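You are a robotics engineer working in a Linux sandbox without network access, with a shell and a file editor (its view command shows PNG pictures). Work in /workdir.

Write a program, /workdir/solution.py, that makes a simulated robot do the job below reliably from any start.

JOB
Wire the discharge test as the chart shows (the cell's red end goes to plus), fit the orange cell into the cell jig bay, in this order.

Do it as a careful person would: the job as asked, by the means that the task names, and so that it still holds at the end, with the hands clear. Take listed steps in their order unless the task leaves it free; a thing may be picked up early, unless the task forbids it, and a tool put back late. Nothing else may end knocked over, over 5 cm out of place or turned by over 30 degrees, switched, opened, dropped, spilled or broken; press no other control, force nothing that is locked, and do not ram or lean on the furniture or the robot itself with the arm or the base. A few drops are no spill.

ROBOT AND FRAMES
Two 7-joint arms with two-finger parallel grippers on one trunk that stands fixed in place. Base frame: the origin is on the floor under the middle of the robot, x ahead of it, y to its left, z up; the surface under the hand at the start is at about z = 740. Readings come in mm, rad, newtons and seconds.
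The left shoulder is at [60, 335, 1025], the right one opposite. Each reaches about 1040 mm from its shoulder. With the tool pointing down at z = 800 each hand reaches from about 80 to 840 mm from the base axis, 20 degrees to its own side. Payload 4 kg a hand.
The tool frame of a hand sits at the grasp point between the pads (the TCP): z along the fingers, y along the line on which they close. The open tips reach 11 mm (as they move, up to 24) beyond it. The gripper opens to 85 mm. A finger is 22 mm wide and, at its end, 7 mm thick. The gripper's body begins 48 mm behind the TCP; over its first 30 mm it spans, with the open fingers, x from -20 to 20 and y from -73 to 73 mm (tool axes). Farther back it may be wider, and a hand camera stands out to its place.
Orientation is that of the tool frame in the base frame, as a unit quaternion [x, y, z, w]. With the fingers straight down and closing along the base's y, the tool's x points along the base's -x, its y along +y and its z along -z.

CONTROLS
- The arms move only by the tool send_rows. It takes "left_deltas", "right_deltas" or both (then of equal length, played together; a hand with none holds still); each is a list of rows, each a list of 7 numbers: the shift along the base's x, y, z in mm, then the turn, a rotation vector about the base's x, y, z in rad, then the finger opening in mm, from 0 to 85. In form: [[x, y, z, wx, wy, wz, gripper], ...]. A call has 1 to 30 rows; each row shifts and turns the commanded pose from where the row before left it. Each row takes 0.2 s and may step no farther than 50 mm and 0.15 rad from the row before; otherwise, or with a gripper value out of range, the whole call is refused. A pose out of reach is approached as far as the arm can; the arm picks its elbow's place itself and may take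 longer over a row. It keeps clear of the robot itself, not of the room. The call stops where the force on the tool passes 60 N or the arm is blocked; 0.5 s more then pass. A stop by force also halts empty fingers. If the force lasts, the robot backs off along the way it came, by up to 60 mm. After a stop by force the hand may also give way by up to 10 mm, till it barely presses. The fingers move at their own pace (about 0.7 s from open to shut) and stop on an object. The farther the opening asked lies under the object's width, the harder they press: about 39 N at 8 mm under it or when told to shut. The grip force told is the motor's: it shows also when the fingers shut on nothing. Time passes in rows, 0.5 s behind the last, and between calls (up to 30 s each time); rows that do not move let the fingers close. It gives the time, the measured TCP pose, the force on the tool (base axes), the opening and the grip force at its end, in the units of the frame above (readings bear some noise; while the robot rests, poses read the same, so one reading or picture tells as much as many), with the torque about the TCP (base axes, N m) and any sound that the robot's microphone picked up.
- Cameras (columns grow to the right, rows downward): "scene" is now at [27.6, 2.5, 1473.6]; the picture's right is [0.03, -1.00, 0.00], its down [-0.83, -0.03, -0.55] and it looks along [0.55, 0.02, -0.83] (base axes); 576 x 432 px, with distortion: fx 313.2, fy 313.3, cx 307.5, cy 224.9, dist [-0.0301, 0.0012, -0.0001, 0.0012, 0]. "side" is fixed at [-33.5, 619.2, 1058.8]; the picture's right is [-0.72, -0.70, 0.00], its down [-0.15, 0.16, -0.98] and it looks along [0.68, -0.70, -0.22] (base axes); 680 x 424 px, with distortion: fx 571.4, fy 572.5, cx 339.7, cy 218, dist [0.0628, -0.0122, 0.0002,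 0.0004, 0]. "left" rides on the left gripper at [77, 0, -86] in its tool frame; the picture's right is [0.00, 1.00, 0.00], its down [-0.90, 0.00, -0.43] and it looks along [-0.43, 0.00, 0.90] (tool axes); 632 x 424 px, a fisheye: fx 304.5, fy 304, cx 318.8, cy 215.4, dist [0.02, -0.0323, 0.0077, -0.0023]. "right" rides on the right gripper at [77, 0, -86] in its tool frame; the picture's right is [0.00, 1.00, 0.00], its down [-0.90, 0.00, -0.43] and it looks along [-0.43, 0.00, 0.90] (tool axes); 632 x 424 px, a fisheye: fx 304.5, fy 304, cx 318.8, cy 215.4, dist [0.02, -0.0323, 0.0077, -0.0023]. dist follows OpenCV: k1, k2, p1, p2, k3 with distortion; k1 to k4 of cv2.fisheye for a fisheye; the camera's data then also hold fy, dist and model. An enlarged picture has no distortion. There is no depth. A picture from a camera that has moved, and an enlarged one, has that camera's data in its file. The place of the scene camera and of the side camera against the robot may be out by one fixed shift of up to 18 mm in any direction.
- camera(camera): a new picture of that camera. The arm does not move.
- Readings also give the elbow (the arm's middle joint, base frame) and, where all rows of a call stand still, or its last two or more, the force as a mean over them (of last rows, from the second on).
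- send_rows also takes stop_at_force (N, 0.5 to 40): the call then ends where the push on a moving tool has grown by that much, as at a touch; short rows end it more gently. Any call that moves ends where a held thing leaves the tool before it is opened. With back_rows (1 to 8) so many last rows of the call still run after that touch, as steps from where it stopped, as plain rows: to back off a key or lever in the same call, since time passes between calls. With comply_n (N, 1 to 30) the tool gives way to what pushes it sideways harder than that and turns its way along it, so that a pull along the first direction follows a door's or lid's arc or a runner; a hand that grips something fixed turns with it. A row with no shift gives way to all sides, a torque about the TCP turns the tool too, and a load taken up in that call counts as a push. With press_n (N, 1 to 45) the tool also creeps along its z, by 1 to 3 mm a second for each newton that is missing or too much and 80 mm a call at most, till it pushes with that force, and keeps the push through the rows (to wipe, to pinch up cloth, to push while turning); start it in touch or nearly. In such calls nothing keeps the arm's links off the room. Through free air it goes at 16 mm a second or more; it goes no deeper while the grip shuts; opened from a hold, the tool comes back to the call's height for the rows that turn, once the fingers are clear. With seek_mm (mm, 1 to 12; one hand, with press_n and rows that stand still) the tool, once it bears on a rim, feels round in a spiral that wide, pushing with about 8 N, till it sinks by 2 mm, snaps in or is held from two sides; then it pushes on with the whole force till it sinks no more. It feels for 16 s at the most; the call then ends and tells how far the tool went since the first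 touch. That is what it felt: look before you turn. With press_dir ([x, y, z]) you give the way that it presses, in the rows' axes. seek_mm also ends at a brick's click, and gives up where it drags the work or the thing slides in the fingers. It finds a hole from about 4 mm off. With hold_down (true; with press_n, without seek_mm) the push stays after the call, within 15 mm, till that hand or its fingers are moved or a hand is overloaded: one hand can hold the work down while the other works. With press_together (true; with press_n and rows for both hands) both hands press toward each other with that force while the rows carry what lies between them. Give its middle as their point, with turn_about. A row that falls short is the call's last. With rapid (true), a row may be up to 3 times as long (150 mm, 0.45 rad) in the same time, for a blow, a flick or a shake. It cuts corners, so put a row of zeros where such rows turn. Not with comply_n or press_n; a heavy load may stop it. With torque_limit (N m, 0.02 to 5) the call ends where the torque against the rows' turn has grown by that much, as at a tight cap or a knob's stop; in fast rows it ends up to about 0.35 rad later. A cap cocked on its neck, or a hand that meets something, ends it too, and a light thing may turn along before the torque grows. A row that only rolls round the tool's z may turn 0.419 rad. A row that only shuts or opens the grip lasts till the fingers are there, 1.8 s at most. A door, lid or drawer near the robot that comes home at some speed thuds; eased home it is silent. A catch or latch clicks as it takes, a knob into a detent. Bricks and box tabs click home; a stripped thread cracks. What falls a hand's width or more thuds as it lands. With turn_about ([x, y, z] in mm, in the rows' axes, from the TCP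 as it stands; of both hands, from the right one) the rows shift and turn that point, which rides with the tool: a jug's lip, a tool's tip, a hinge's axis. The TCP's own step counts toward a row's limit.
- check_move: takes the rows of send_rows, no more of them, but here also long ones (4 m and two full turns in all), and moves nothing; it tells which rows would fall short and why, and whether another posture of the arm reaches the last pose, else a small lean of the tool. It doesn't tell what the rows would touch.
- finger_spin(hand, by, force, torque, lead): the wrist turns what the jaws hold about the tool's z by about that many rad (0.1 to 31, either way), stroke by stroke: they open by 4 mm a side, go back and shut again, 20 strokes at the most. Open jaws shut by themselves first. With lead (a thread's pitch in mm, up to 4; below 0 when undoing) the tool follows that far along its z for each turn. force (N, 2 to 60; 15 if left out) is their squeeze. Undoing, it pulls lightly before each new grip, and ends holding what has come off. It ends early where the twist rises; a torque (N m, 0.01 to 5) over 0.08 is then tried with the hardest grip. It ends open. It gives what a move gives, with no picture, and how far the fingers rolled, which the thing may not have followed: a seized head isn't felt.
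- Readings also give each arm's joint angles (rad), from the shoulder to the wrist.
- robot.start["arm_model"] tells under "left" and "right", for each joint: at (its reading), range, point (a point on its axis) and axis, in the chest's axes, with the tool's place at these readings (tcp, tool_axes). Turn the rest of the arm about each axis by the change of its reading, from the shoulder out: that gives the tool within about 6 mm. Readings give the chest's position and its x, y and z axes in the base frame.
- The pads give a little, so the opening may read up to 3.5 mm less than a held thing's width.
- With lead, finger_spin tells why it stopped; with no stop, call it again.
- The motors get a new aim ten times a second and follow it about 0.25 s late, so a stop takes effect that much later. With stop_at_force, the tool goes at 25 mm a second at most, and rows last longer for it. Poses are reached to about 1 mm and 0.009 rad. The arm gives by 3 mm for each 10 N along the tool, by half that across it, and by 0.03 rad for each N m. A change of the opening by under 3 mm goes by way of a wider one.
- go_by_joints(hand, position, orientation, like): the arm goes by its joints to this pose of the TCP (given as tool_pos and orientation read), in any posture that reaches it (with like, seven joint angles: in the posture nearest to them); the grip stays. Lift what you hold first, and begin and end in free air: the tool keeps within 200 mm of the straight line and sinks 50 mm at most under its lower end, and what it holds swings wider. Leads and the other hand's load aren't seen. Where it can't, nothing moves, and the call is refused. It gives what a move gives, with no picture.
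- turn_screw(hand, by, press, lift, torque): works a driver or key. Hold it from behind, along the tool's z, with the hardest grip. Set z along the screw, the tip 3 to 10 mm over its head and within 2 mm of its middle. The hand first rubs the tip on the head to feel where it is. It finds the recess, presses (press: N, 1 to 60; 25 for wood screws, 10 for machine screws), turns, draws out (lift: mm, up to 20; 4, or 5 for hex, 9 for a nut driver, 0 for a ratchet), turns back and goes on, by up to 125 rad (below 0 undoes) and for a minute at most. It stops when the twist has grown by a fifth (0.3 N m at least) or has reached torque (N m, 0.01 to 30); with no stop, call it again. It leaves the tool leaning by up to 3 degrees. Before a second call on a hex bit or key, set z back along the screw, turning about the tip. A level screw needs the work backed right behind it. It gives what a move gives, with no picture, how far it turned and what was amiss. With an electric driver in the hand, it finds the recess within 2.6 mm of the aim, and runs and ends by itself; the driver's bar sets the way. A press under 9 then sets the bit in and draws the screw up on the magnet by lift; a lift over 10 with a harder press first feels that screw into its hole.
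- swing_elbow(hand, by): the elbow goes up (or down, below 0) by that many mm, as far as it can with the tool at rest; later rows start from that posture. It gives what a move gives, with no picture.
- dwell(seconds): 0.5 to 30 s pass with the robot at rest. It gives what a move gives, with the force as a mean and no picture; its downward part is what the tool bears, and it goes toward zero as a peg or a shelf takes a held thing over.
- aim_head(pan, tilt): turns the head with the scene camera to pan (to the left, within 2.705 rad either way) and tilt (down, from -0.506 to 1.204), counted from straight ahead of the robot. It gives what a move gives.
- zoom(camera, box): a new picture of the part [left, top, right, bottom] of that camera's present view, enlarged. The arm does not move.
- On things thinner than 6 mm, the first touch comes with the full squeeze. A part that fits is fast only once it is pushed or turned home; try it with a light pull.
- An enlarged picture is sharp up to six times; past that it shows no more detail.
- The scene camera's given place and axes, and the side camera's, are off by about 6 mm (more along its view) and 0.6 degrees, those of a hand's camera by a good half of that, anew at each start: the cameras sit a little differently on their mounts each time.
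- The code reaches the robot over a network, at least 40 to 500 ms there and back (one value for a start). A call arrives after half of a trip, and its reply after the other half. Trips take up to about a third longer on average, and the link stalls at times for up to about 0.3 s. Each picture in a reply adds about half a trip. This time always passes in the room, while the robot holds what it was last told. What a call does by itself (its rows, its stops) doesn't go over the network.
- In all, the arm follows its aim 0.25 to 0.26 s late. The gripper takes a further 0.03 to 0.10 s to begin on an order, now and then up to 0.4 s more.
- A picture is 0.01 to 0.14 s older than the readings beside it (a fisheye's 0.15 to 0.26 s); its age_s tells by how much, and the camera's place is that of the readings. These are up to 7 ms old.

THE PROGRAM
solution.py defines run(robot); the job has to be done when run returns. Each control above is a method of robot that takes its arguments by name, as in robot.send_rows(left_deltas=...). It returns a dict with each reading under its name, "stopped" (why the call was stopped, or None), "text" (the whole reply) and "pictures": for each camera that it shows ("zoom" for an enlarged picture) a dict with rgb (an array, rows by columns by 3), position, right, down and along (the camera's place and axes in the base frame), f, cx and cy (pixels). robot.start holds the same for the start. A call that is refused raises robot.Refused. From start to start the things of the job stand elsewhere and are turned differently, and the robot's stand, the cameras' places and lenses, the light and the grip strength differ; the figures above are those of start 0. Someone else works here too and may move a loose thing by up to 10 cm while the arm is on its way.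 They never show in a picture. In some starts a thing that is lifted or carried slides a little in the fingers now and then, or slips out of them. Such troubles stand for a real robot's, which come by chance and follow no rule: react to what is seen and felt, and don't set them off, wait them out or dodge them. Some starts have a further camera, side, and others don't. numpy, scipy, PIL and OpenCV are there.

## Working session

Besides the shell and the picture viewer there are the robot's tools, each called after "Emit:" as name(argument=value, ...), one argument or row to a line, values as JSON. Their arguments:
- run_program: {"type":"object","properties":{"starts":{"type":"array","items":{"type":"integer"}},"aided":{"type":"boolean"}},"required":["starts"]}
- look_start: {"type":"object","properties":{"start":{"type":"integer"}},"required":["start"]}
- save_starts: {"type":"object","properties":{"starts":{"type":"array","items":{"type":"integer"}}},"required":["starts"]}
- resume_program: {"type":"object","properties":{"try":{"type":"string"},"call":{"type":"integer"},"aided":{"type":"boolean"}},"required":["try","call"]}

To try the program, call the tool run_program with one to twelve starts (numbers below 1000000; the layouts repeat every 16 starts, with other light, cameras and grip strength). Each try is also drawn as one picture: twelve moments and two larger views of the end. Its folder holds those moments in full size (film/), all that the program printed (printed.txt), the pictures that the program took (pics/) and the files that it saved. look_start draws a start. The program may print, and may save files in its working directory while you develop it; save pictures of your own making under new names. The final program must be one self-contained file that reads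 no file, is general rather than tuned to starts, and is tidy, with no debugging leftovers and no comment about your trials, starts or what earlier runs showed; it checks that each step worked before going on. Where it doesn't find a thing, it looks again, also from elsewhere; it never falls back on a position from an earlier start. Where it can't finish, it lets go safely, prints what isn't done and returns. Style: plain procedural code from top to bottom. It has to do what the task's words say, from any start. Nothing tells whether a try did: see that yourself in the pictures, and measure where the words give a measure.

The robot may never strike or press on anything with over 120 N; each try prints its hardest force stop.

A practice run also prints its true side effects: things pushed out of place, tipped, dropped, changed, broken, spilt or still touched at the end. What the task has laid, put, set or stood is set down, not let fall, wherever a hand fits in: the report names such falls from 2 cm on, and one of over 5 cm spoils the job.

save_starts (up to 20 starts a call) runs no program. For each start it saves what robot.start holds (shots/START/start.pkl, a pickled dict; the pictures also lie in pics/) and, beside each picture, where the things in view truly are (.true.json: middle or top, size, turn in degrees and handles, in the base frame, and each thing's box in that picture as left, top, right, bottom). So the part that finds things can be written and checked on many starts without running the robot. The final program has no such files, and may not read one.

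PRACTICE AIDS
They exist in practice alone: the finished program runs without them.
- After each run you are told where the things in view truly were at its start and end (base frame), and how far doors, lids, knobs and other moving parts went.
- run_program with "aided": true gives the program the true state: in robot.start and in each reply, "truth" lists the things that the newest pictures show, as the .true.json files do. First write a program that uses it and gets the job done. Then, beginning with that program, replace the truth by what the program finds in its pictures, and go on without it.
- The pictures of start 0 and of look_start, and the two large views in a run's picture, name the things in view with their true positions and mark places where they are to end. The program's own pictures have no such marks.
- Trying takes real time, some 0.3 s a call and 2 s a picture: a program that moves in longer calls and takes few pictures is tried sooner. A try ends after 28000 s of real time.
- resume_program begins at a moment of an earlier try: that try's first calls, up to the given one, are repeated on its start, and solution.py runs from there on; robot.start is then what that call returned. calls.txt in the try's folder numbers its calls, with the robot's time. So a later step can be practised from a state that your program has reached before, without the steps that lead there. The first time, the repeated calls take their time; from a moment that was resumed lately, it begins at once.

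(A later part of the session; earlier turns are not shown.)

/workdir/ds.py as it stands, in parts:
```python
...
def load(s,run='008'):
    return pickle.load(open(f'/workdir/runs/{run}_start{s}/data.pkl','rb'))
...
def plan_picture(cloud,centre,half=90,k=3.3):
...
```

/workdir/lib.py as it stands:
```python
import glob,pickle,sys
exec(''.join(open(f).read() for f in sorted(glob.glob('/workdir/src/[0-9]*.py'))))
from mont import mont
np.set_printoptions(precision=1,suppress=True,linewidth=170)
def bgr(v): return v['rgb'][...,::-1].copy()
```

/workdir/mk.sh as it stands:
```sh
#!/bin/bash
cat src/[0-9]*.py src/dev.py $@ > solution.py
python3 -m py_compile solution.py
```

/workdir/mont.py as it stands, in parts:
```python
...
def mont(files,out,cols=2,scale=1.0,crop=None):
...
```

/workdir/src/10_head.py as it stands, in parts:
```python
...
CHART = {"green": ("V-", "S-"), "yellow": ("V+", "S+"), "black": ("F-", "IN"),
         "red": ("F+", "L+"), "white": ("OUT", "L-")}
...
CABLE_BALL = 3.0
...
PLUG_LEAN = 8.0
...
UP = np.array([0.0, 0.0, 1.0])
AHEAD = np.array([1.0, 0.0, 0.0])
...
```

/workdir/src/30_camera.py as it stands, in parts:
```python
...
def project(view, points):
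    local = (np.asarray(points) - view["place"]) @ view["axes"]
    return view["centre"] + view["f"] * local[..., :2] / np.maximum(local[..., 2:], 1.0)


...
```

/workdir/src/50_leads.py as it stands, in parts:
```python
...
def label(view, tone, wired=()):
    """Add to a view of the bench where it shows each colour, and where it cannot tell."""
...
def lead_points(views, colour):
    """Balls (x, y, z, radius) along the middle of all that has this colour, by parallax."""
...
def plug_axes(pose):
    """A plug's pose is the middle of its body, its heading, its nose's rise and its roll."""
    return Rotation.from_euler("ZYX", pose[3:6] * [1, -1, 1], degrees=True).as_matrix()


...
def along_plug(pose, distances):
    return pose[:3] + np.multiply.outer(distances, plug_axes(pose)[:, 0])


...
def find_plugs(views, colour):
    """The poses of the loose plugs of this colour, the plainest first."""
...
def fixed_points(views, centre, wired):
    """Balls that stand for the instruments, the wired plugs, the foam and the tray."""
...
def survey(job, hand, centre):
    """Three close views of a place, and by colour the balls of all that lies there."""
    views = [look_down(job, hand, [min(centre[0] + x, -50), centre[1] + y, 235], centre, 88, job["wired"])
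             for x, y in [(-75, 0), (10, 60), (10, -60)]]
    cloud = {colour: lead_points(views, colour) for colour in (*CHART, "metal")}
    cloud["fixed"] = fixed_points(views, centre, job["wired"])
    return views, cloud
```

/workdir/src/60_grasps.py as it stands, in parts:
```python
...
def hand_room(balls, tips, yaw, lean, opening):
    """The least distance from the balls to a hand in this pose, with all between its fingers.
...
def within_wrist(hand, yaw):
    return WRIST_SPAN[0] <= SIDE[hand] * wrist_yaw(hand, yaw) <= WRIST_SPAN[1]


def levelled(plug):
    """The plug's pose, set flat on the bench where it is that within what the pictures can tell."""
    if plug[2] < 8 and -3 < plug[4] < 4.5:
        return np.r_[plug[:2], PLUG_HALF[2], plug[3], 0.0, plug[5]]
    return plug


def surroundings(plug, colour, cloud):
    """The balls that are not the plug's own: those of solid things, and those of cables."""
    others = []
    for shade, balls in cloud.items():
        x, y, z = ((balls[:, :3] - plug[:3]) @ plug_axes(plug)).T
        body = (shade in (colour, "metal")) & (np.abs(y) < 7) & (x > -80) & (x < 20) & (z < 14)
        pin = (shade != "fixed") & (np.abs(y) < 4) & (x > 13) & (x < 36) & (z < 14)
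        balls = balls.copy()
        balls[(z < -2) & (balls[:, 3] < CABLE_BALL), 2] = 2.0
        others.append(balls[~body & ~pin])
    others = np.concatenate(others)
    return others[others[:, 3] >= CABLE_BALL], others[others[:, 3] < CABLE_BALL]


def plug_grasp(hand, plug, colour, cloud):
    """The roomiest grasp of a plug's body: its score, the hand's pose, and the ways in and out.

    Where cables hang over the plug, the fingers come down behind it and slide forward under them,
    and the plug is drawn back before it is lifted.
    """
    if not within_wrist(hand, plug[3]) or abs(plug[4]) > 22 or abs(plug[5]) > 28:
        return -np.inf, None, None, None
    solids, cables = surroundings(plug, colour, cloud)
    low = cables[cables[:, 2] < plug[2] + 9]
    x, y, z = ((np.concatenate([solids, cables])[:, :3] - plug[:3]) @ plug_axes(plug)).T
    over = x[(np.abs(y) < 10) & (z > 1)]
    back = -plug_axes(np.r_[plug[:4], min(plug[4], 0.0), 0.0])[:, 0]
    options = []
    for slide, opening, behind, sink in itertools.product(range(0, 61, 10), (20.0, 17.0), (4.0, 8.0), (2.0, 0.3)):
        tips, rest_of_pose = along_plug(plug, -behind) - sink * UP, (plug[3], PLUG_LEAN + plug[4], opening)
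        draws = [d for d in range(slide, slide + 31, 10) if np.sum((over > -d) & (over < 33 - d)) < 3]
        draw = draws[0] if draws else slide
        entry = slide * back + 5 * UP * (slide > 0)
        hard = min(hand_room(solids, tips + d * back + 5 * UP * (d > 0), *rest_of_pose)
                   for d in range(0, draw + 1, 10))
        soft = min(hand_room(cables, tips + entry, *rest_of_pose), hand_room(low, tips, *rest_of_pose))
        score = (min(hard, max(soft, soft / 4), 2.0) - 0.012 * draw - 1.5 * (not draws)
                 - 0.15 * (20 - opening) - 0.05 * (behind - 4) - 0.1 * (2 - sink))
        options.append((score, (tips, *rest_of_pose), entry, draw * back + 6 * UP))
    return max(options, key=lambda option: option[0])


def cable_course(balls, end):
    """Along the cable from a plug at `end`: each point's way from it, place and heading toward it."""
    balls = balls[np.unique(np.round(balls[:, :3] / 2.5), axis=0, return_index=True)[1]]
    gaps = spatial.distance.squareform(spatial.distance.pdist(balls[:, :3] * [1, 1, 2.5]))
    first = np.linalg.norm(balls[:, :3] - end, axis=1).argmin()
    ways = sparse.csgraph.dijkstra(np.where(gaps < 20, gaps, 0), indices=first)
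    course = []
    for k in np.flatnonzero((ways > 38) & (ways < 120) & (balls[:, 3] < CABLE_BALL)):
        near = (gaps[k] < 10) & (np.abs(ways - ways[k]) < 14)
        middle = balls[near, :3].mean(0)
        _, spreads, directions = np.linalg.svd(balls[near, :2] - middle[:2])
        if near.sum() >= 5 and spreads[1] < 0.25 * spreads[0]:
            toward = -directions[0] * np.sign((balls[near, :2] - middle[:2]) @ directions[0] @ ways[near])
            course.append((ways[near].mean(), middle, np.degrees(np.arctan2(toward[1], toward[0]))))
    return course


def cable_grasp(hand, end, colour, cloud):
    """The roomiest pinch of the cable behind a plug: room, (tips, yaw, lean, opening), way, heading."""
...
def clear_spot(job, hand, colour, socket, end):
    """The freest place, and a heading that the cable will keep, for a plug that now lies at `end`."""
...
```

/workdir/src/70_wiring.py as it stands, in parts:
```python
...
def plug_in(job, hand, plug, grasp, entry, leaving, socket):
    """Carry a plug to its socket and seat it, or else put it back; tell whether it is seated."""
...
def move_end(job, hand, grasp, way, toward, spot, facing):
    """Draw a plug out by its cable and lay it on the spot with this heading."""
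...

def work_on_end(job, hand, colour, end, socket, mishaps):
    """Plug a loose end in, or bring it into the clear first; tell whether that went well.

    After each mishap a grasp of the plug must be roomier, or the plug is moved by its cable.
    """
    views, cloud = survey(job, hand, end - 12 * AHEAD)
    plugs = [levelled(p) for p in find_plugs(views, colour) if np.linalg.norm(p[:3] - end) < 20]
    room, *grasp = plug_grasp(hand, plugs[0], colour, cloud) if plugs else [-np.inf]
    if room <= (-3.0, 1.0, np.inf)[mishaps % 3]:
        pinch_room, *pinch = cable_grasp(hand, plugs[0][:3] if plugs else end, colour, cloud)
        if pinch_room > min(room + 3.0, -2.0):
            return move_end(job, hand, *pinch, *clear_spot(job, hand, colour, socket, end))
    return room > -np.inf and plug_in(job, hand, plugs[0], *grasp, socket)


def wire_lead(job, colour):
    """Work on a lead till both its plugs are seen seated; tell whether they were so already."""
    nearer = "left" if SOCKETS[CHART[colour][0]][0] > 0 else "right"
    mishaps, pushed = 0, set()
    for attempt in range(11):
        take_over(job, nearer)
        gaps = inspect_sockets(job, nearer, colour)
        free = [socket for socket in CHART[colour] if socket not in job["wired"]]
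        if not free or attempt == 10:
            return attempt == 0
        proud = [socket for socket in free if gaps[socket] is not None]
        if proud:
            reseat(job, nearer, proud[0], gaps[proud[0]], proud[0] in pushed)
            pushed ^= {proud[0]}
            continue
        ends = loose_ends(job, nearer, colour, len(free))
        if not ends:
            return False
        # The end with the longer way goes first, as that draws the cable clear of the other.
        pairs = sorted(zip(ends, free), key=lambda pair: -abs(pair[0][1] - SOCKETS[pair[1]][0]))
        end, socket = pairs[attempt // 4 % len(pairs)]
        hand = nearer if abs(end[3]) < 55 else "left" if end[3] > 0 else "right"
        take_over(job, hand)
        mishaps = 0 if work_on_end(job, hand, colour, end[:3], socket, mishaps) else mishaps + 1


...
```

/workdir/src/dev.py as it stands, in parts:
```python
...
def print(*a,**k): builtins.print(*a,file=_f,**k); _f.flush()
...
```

```bash
cd /workdir && cat > c12.py <<'EOF'
from ds import *
# usage: run s:t0:t1 ... -> raw views + plan of surveys for grasping
run=sys.argv[1]; ims=[]; out=[]
for a in sys.argv[2:]:
    s,t0,t1=a.split(':'); prev=None
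    for x in load(s,run):
        if x[0]=='ends': prev=x
        if x[0]!='survey' or prev is None: continue
        col=prev[3]; prev=None
        if not float(t0)<=x[1]<=float(t1): continue
        h=x[2]; W=x[6]; c=x[3]+12*AHEAD
        vs=[label(dict(v),x[5],W) for v in x[4]]
        cloud={k:lead_points(vs,k) for k in (*CHART,'metal')}; cloud['fixed']=fixed_points(vs,c,W)
        P=[levelled(p) for p in find_plugs(vs,col) if np.linalg.norm(p[:3]-c)<20]
        out.append((s,x[1],col,h,c,P,cloud))
        im,Q=plan_picture({k:B for k,B in cloud.items() if k!='fixed'},c-20*AHEAD,70,2.2)
        for q in cloud['fixed'][cloud['fixed'][:,2]<40]: cv2.circle(im,Q(q),1,(255,0,255),-1)
        if P:
            p=P[0]; r=plug_grasp(h,p,col,cloud); print(s,round(x[1]),col,p,'%.1f'%r[0])
            cv2.line(im,Q(along_plug(p,-15)),Q(along_plug(p,31)),(255,255,0),1)
            tips=along_plug(p,-4)-2*UP
            for k,B in cloud.items():
                so,ca=surroundings(p,col,{k:B})
                for b in np.concatenate([so,ca]):
                    d=hand_room(b[None],tips,p[3],8+p[4],20.)
                    if d<-1: print('   ',k,b,'local',(b[:3]-p[:3])@plug_axes(p),'%.1f'%d)
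        ims+= [cv2.resize(bgr(v),(420,int(420*v['rgb'].shape[0]/v['rgb'].shape[1]))) for v in vs]+[im]
mont(ims,'v/a.png',4,1)
pickle.dump(out,open('/tmp/cl_last.pkl','wb'))
EOF
python3 c12.py 011 27:248:290 31:471:510 32:713:760 | awk '/^   /{n++; if(n>9) next} !/^   /{n=0} {print}'
```

```text
27 265 yellow [-122.    13.2    6.   -68.1    0.     4.4] -8.7
    yellow [-128.5   23.5   20.     3.4] local [-11.9  -1.1  14.1] -8.8
31 483 red [-124.3 -175.5    6.   -70.3    0.     5.6] -8.2
    red [-130.4 -164.5   20.     3.3] local [-12.4  -0.7  14.1] -8.2
    red [-130.4 -164.2   20.     3.4] local [-12.7  -0.6  14.1] -8.0
32 728 white [ -54.2 -269.9    6.   -37.2    0.     1.1] -4.2
    fixed [   0. -240.   95.    3.] local [25.1 58.2 87.9] -1.5
    fixed [   0. -235.   95.    3.] local [22.1 62.2 87.8] -4.5
    fixed [   0. -235.  100.    3.] local [22.1 62.3 92.8] -3.8
    fixed [   0. -230.   95.    3.] local [19.1 66.2 87.8] -7.5
    fixed [   0. -230.  100.    3.] local [19.1 66.3 92.8] -6.8
    fixed [   0. -225.   95.    3.] local [16.1 70.2 87.7] -4.5
    fixed [   0. -225.  100.    3.] local [16.1 70.3 92.7] -4.5
    fixed [   0. -235.  100.    3.] local [22.1 62.3 92.8] -3.8
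    fixed [   0. -225.  100.    3.] local [16.1 70.3 92.7] -4.5
```

View /workdir/v/a.png

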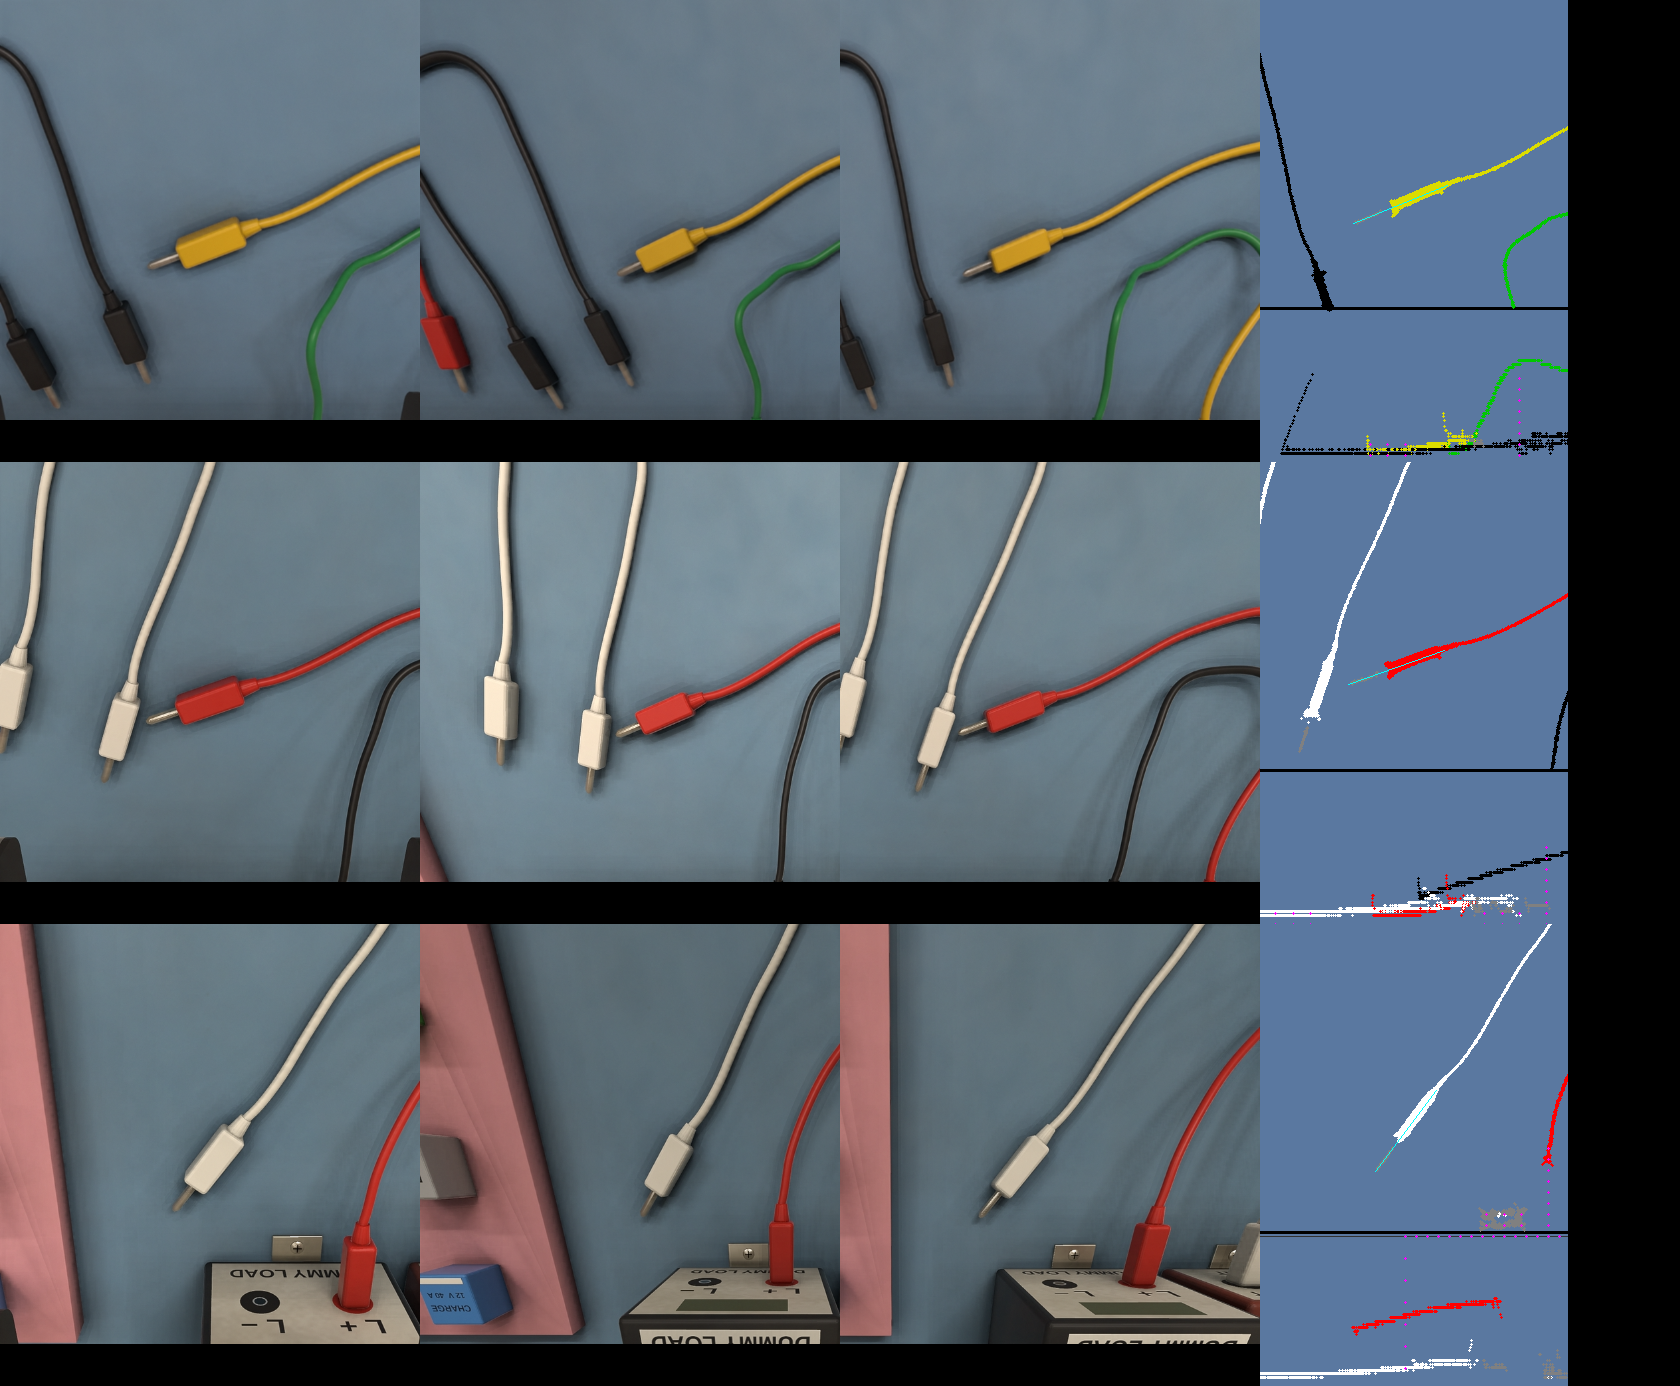

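```bash
cd /workdir && cat > c13.py <<'EOF'
from ds import *
run=sys.argv[1]; ims=[]
for a in sys.argv[2:]:
    s,t0,t1=a.split(':')
    for x in load(s,run):
        if x[0]=='ends' and float(t0)<=x[1]<=float(t1):
            v=x[4]; y0={'green':110,'yellow':70,'black':-67,'red':-135,'white':-202}[x[3]]
            X,Y=np.meshgrid(np.arange(30,-260,-0.8),np.arange(y0+150,y0-150,-0.8),indexing='ij')
            px=project(v,np.stack([X,Y,0*X+8],-1)).astype(np.float32)
            im=cv2.remap(bgr(v),px[...,0],px[...,1],cv2.INTER_LINEAR)
            cv2.putText(im,'%s/%d'%(s,x[1]),(3,15),0,.55,(0,255,255),2); ims.append(im)
mont(ims,'v/a.png',4,1)
EOF
python3 c13.py 011 35:181:470 20:385:700
```

```text
(no output)
```

View /workdir/v/a.png

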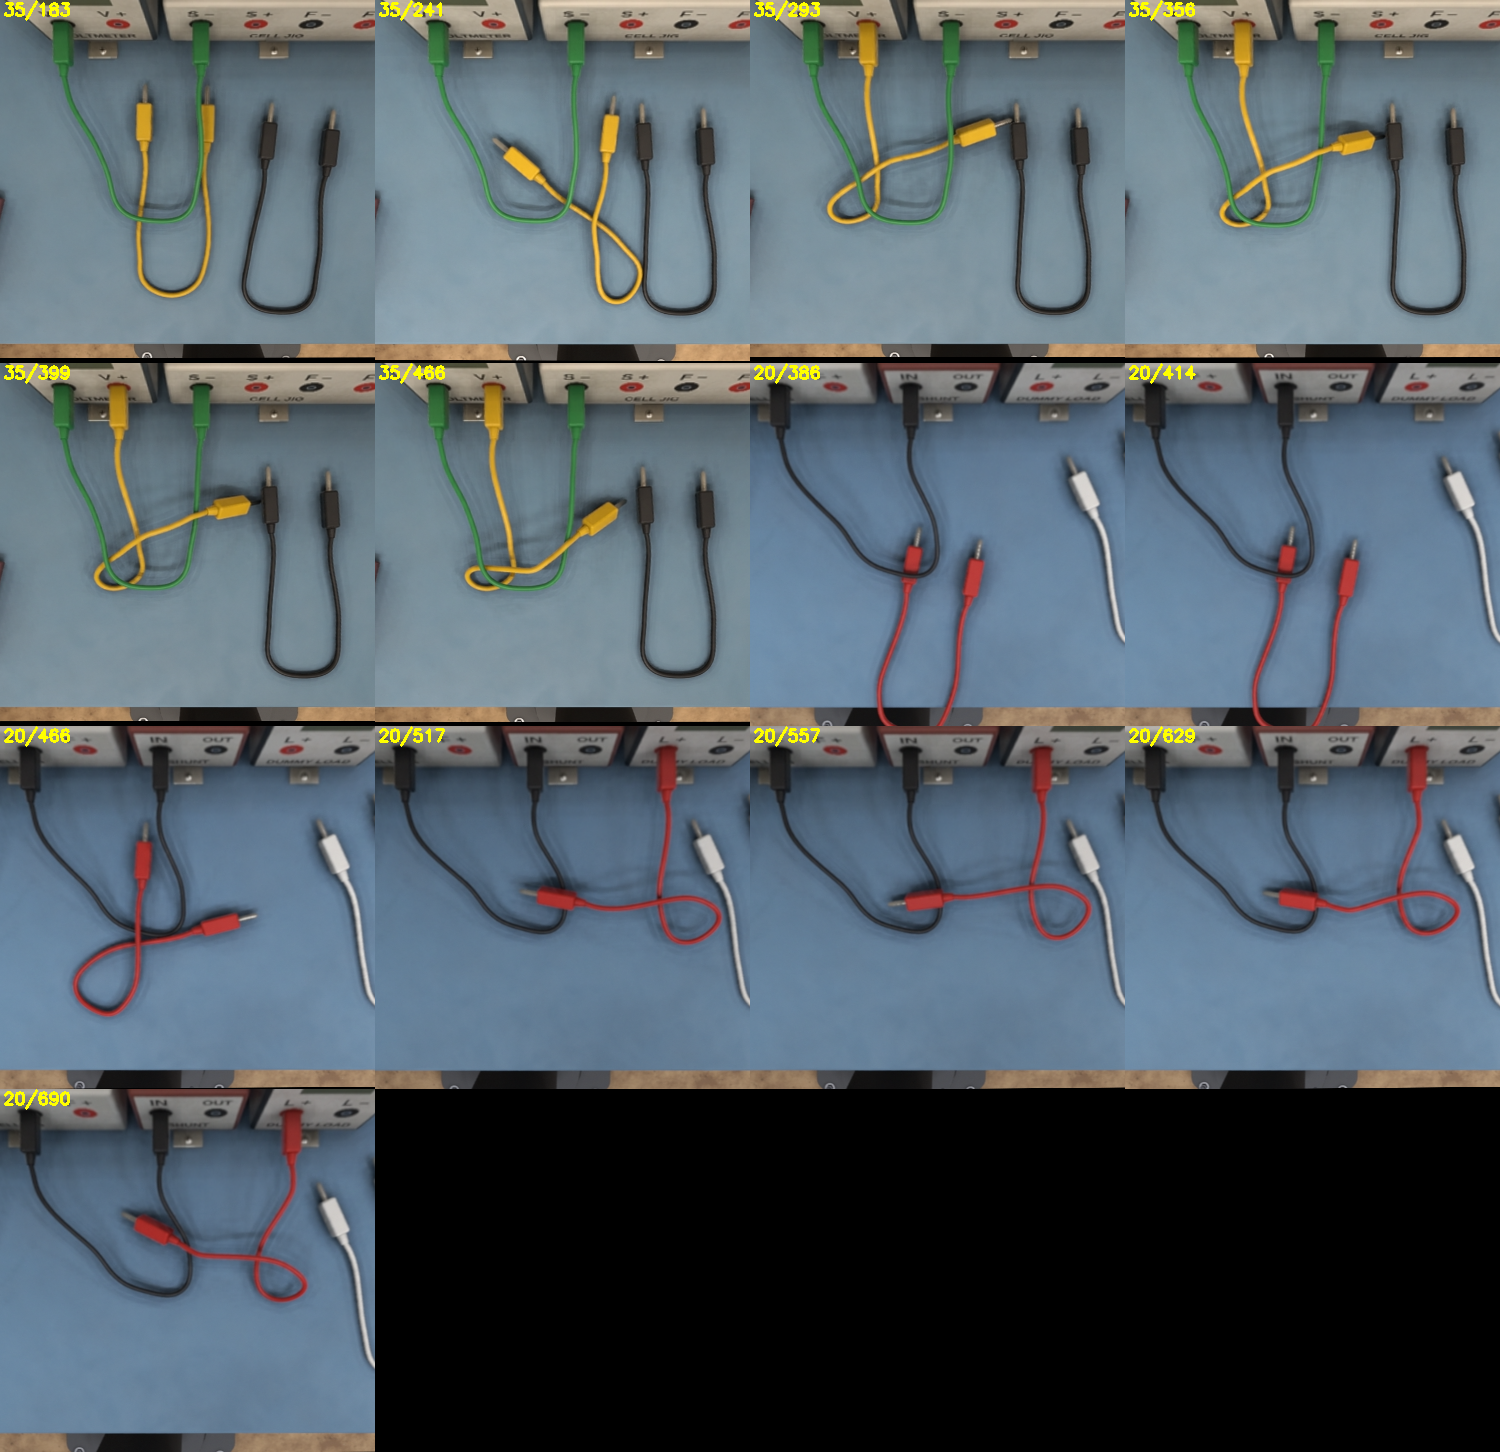

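```bash
cd /workdir && python3 - <<'EOF'
import re
p='src/60_grasps.py'; s=open(p).read()
old=s[s.index('def surroundings'):s.index('def cable_course')]
new='''def surroundings(plug, colour, cloud):
    """The balls that are not the plug's own: those of solid things, and those of cables."""
    others = []
    for shade, balls in cloud.items():
        x, y, z = ((balls[:, :3] - plug[:3]) @ plug_axes(plug)).T
        thin = balls[:, 3] < CABLE_BALL
        body = (shade in (colour, "metal")) & (np.abs(y) < 7) & (x > -80) & (x < 20) & ((z < 14) | ~thin)
        pin = (shade != "fixed") & (np.abs(y) < 4) & (x > 13) & (x < 36) & (z < 14)
        balls = balls.copy()
        balls[(z < -2) & thin, 2] = 2.0
        others.append(balls[~body & ~pin])
    others = np.concatenate(others)
    return others[others[:, 3] >= CABLE_BALL], others[others[:, 3] < CABLE_BALL]


def plug_grasp(hand, plug, colour, cloud):
    """The roomiest grasp of a plug's body: its score, the hand's pose, and the ways in and out.

    Where cables hang over the plug, the fingers come down behind it and slide forward under them,
    and the plug is drawn back before it is lifted.
    """
    if not within_wrist(hand, plug[3]) or np.abs(plug[4:]).max() > 30:
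        return -np.inf, None, None, None
    solids, cables = surroundings(plug, colour, cloud)
    low = cables[cables[:, 2] < plug[2] + 9]
    x, y, z = ((np.concatenate([solids, cables])[:, :3] - plug[:3]) @ plug_axes(plug)).T
    over = x[(np.abs(y) < 10) & (z > 1)]
    back = -plug_axes(np.r_[plug[:4], min(plug[4], 0.0), 0.0])[:, 0]
    options = []
    for slide, opening, behind, (lean, sink) in itertools.product(
            range(0, 61, 10), (20.0, 17.0), (4.0, 8.0), [(PLUG_LEAN, 2.0), (PLUG_LEAN, 0.3), (17.0, 0.6)]):
        tips, attitude = along_plug(plug, -behind) - sink * UP, (plug[3], lean + plug[4], opening)
        draws = [d for d in range(slide, slide + 31, 10) if np.sum((over > -d) & (over < 33 - d)) < 3]
        draw = draws[0] if draws else slide
        entry = slide * back + 5 * UP * (slide > 0)
        hard = min(hand_room(solids, tips + d * back + 5 * UP * (d > 0), *attitude)
                   for d in range(0, draw + 1, 10))
        soft = min(hand_room(cables, tips + entry, *attitude), hand_room(low, tips, *attitude))
        effort = (0.012 * draw + 1.5 * (not draws) + 0.15 * (20 - opening) + 0.05 * (behind - 4)
                  + 0.1 * (2 - sink) + 0.05 * (lean - PLUG_LEAN))
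        score = min(hard, max(soft, soft / 4), 2.0) - effort
        options.append((score, (tips, *attitude), entry, draw * back + 6 * UP))
    return max(options, key=lambda option: option[0])


'''
s=s.replace(old,new); open(p,'w').write(s)
p='src/70_wiring.py'; s=open(p).read()
old=s[s.index('def work_on_end'):s.index('def wire_lead')]
new='''def work_on_end(job, hand, colour, end, socket, caution):
    """Plug a loose end in, or bring it into the clear first; tell whether that went well.

    The more caution, the roomier a grasp of the plug must be. A lead that is lifted by its cable
    while both ends are loose tends to flip into a loop, so its other end gets a turn before that.
    """
    views, cloud = survey(job, hand, end - 12 * AHEAD)
    plugs = [levelled(p) for p in find_plugs(views, colour) if np.linalg.norm(p[:3] - end) < 20]
    room, *grasp = plug_grasp(hand, plugs[0], colour, cloud) if plugs else [-np.inf]
    if room <= (-3.0, 1.0, np.inf)[caution]:
        if caution == 0 and job["wired"].isdisjoint(CHART[colour]):
            return False
        pinch_room, *pinch = cable_grasp(hand, plugs[0][:3] if plugs else end, colour, cloud)
        if pinch_room > min(room + 3.0, -2.0):
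            return move_end(job, hand, *pinch, *clear_spot(job, hand, colour, socket, end))
    return room > -np.inf and plug_in(job, hand, plugs[0], *grasp, socket)


'''
s=s.replace(old,new)
s=s.replace('''        end, socket = pairs[attempt // 4 % len(pairs)]
''','''        rounds, choice = divmod(mishaps, len(pairs))
        end, socket = pairs[choice]
''').replace("end[:3], socket, mishaps) else","end[:3], socket, rounds % 3) else")
open(p,'w').write(s)
EOF
./mk.sh; python3 c12.py 011 27:248:290 31:471:510 32:713:760 35:181:230 35:464:520 20:385:410 38:207:400 30:238:290 | grep -v '^   '; grep -n . runs/011_start35/calls.txt | awk 'NR%12==0' | head -14 | cut -c1-120
```

```text
27 265 yellow [-122.    13.2    6.   -68.1    0.     4.4] 2.0
31 483 red [-124.3 -175.5    6.   -70.3    0.     5.6] 2.0
32 728 white [ -54.2 -269.9    6.   -37.2    0.     1.1] 1.2
35 192 yellow [-68.4  55.6   6.   -1.9   0.    6. ] -4.6
35 476 yellow [-94.5  41.3  12.9 -53.7 -27.4  -3.1] 2.0
20 395 red [-131.3 -114.4    6.   -11.     0.    -2. ] -2.8
38 221 yellow [-72.5  75.5   6.    0.7   0.   -4.2] -1.8
38 285 yellow [-62.3  26.7   6.  -35.7   0.    7.1] 2.0
38 350 black [-120.7  -63.     6.   -12.6    0.     0.9] -1.6
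30 249 yellow [-52.   37.5   6.  -27.7   0.    6.8] -0.5
12:12 17.7 s send_rows
24:24 37.2 s zoom
36:36 57.3 s send_rows
48:48 73.9 s send_rows
60:60 92.3 s send_rows
72:72 112.8 s send_rows
84:84 132.4 s zoom
96:96 151.4 s send_rows
108:108 172.4 s send_rows
120:120 189.7 s send_rows
132:132 209.1 s send_rows
144:144 233.2 s send_rows
156:156 250.7 s zoom
168:168 273.0 s send_rows
```

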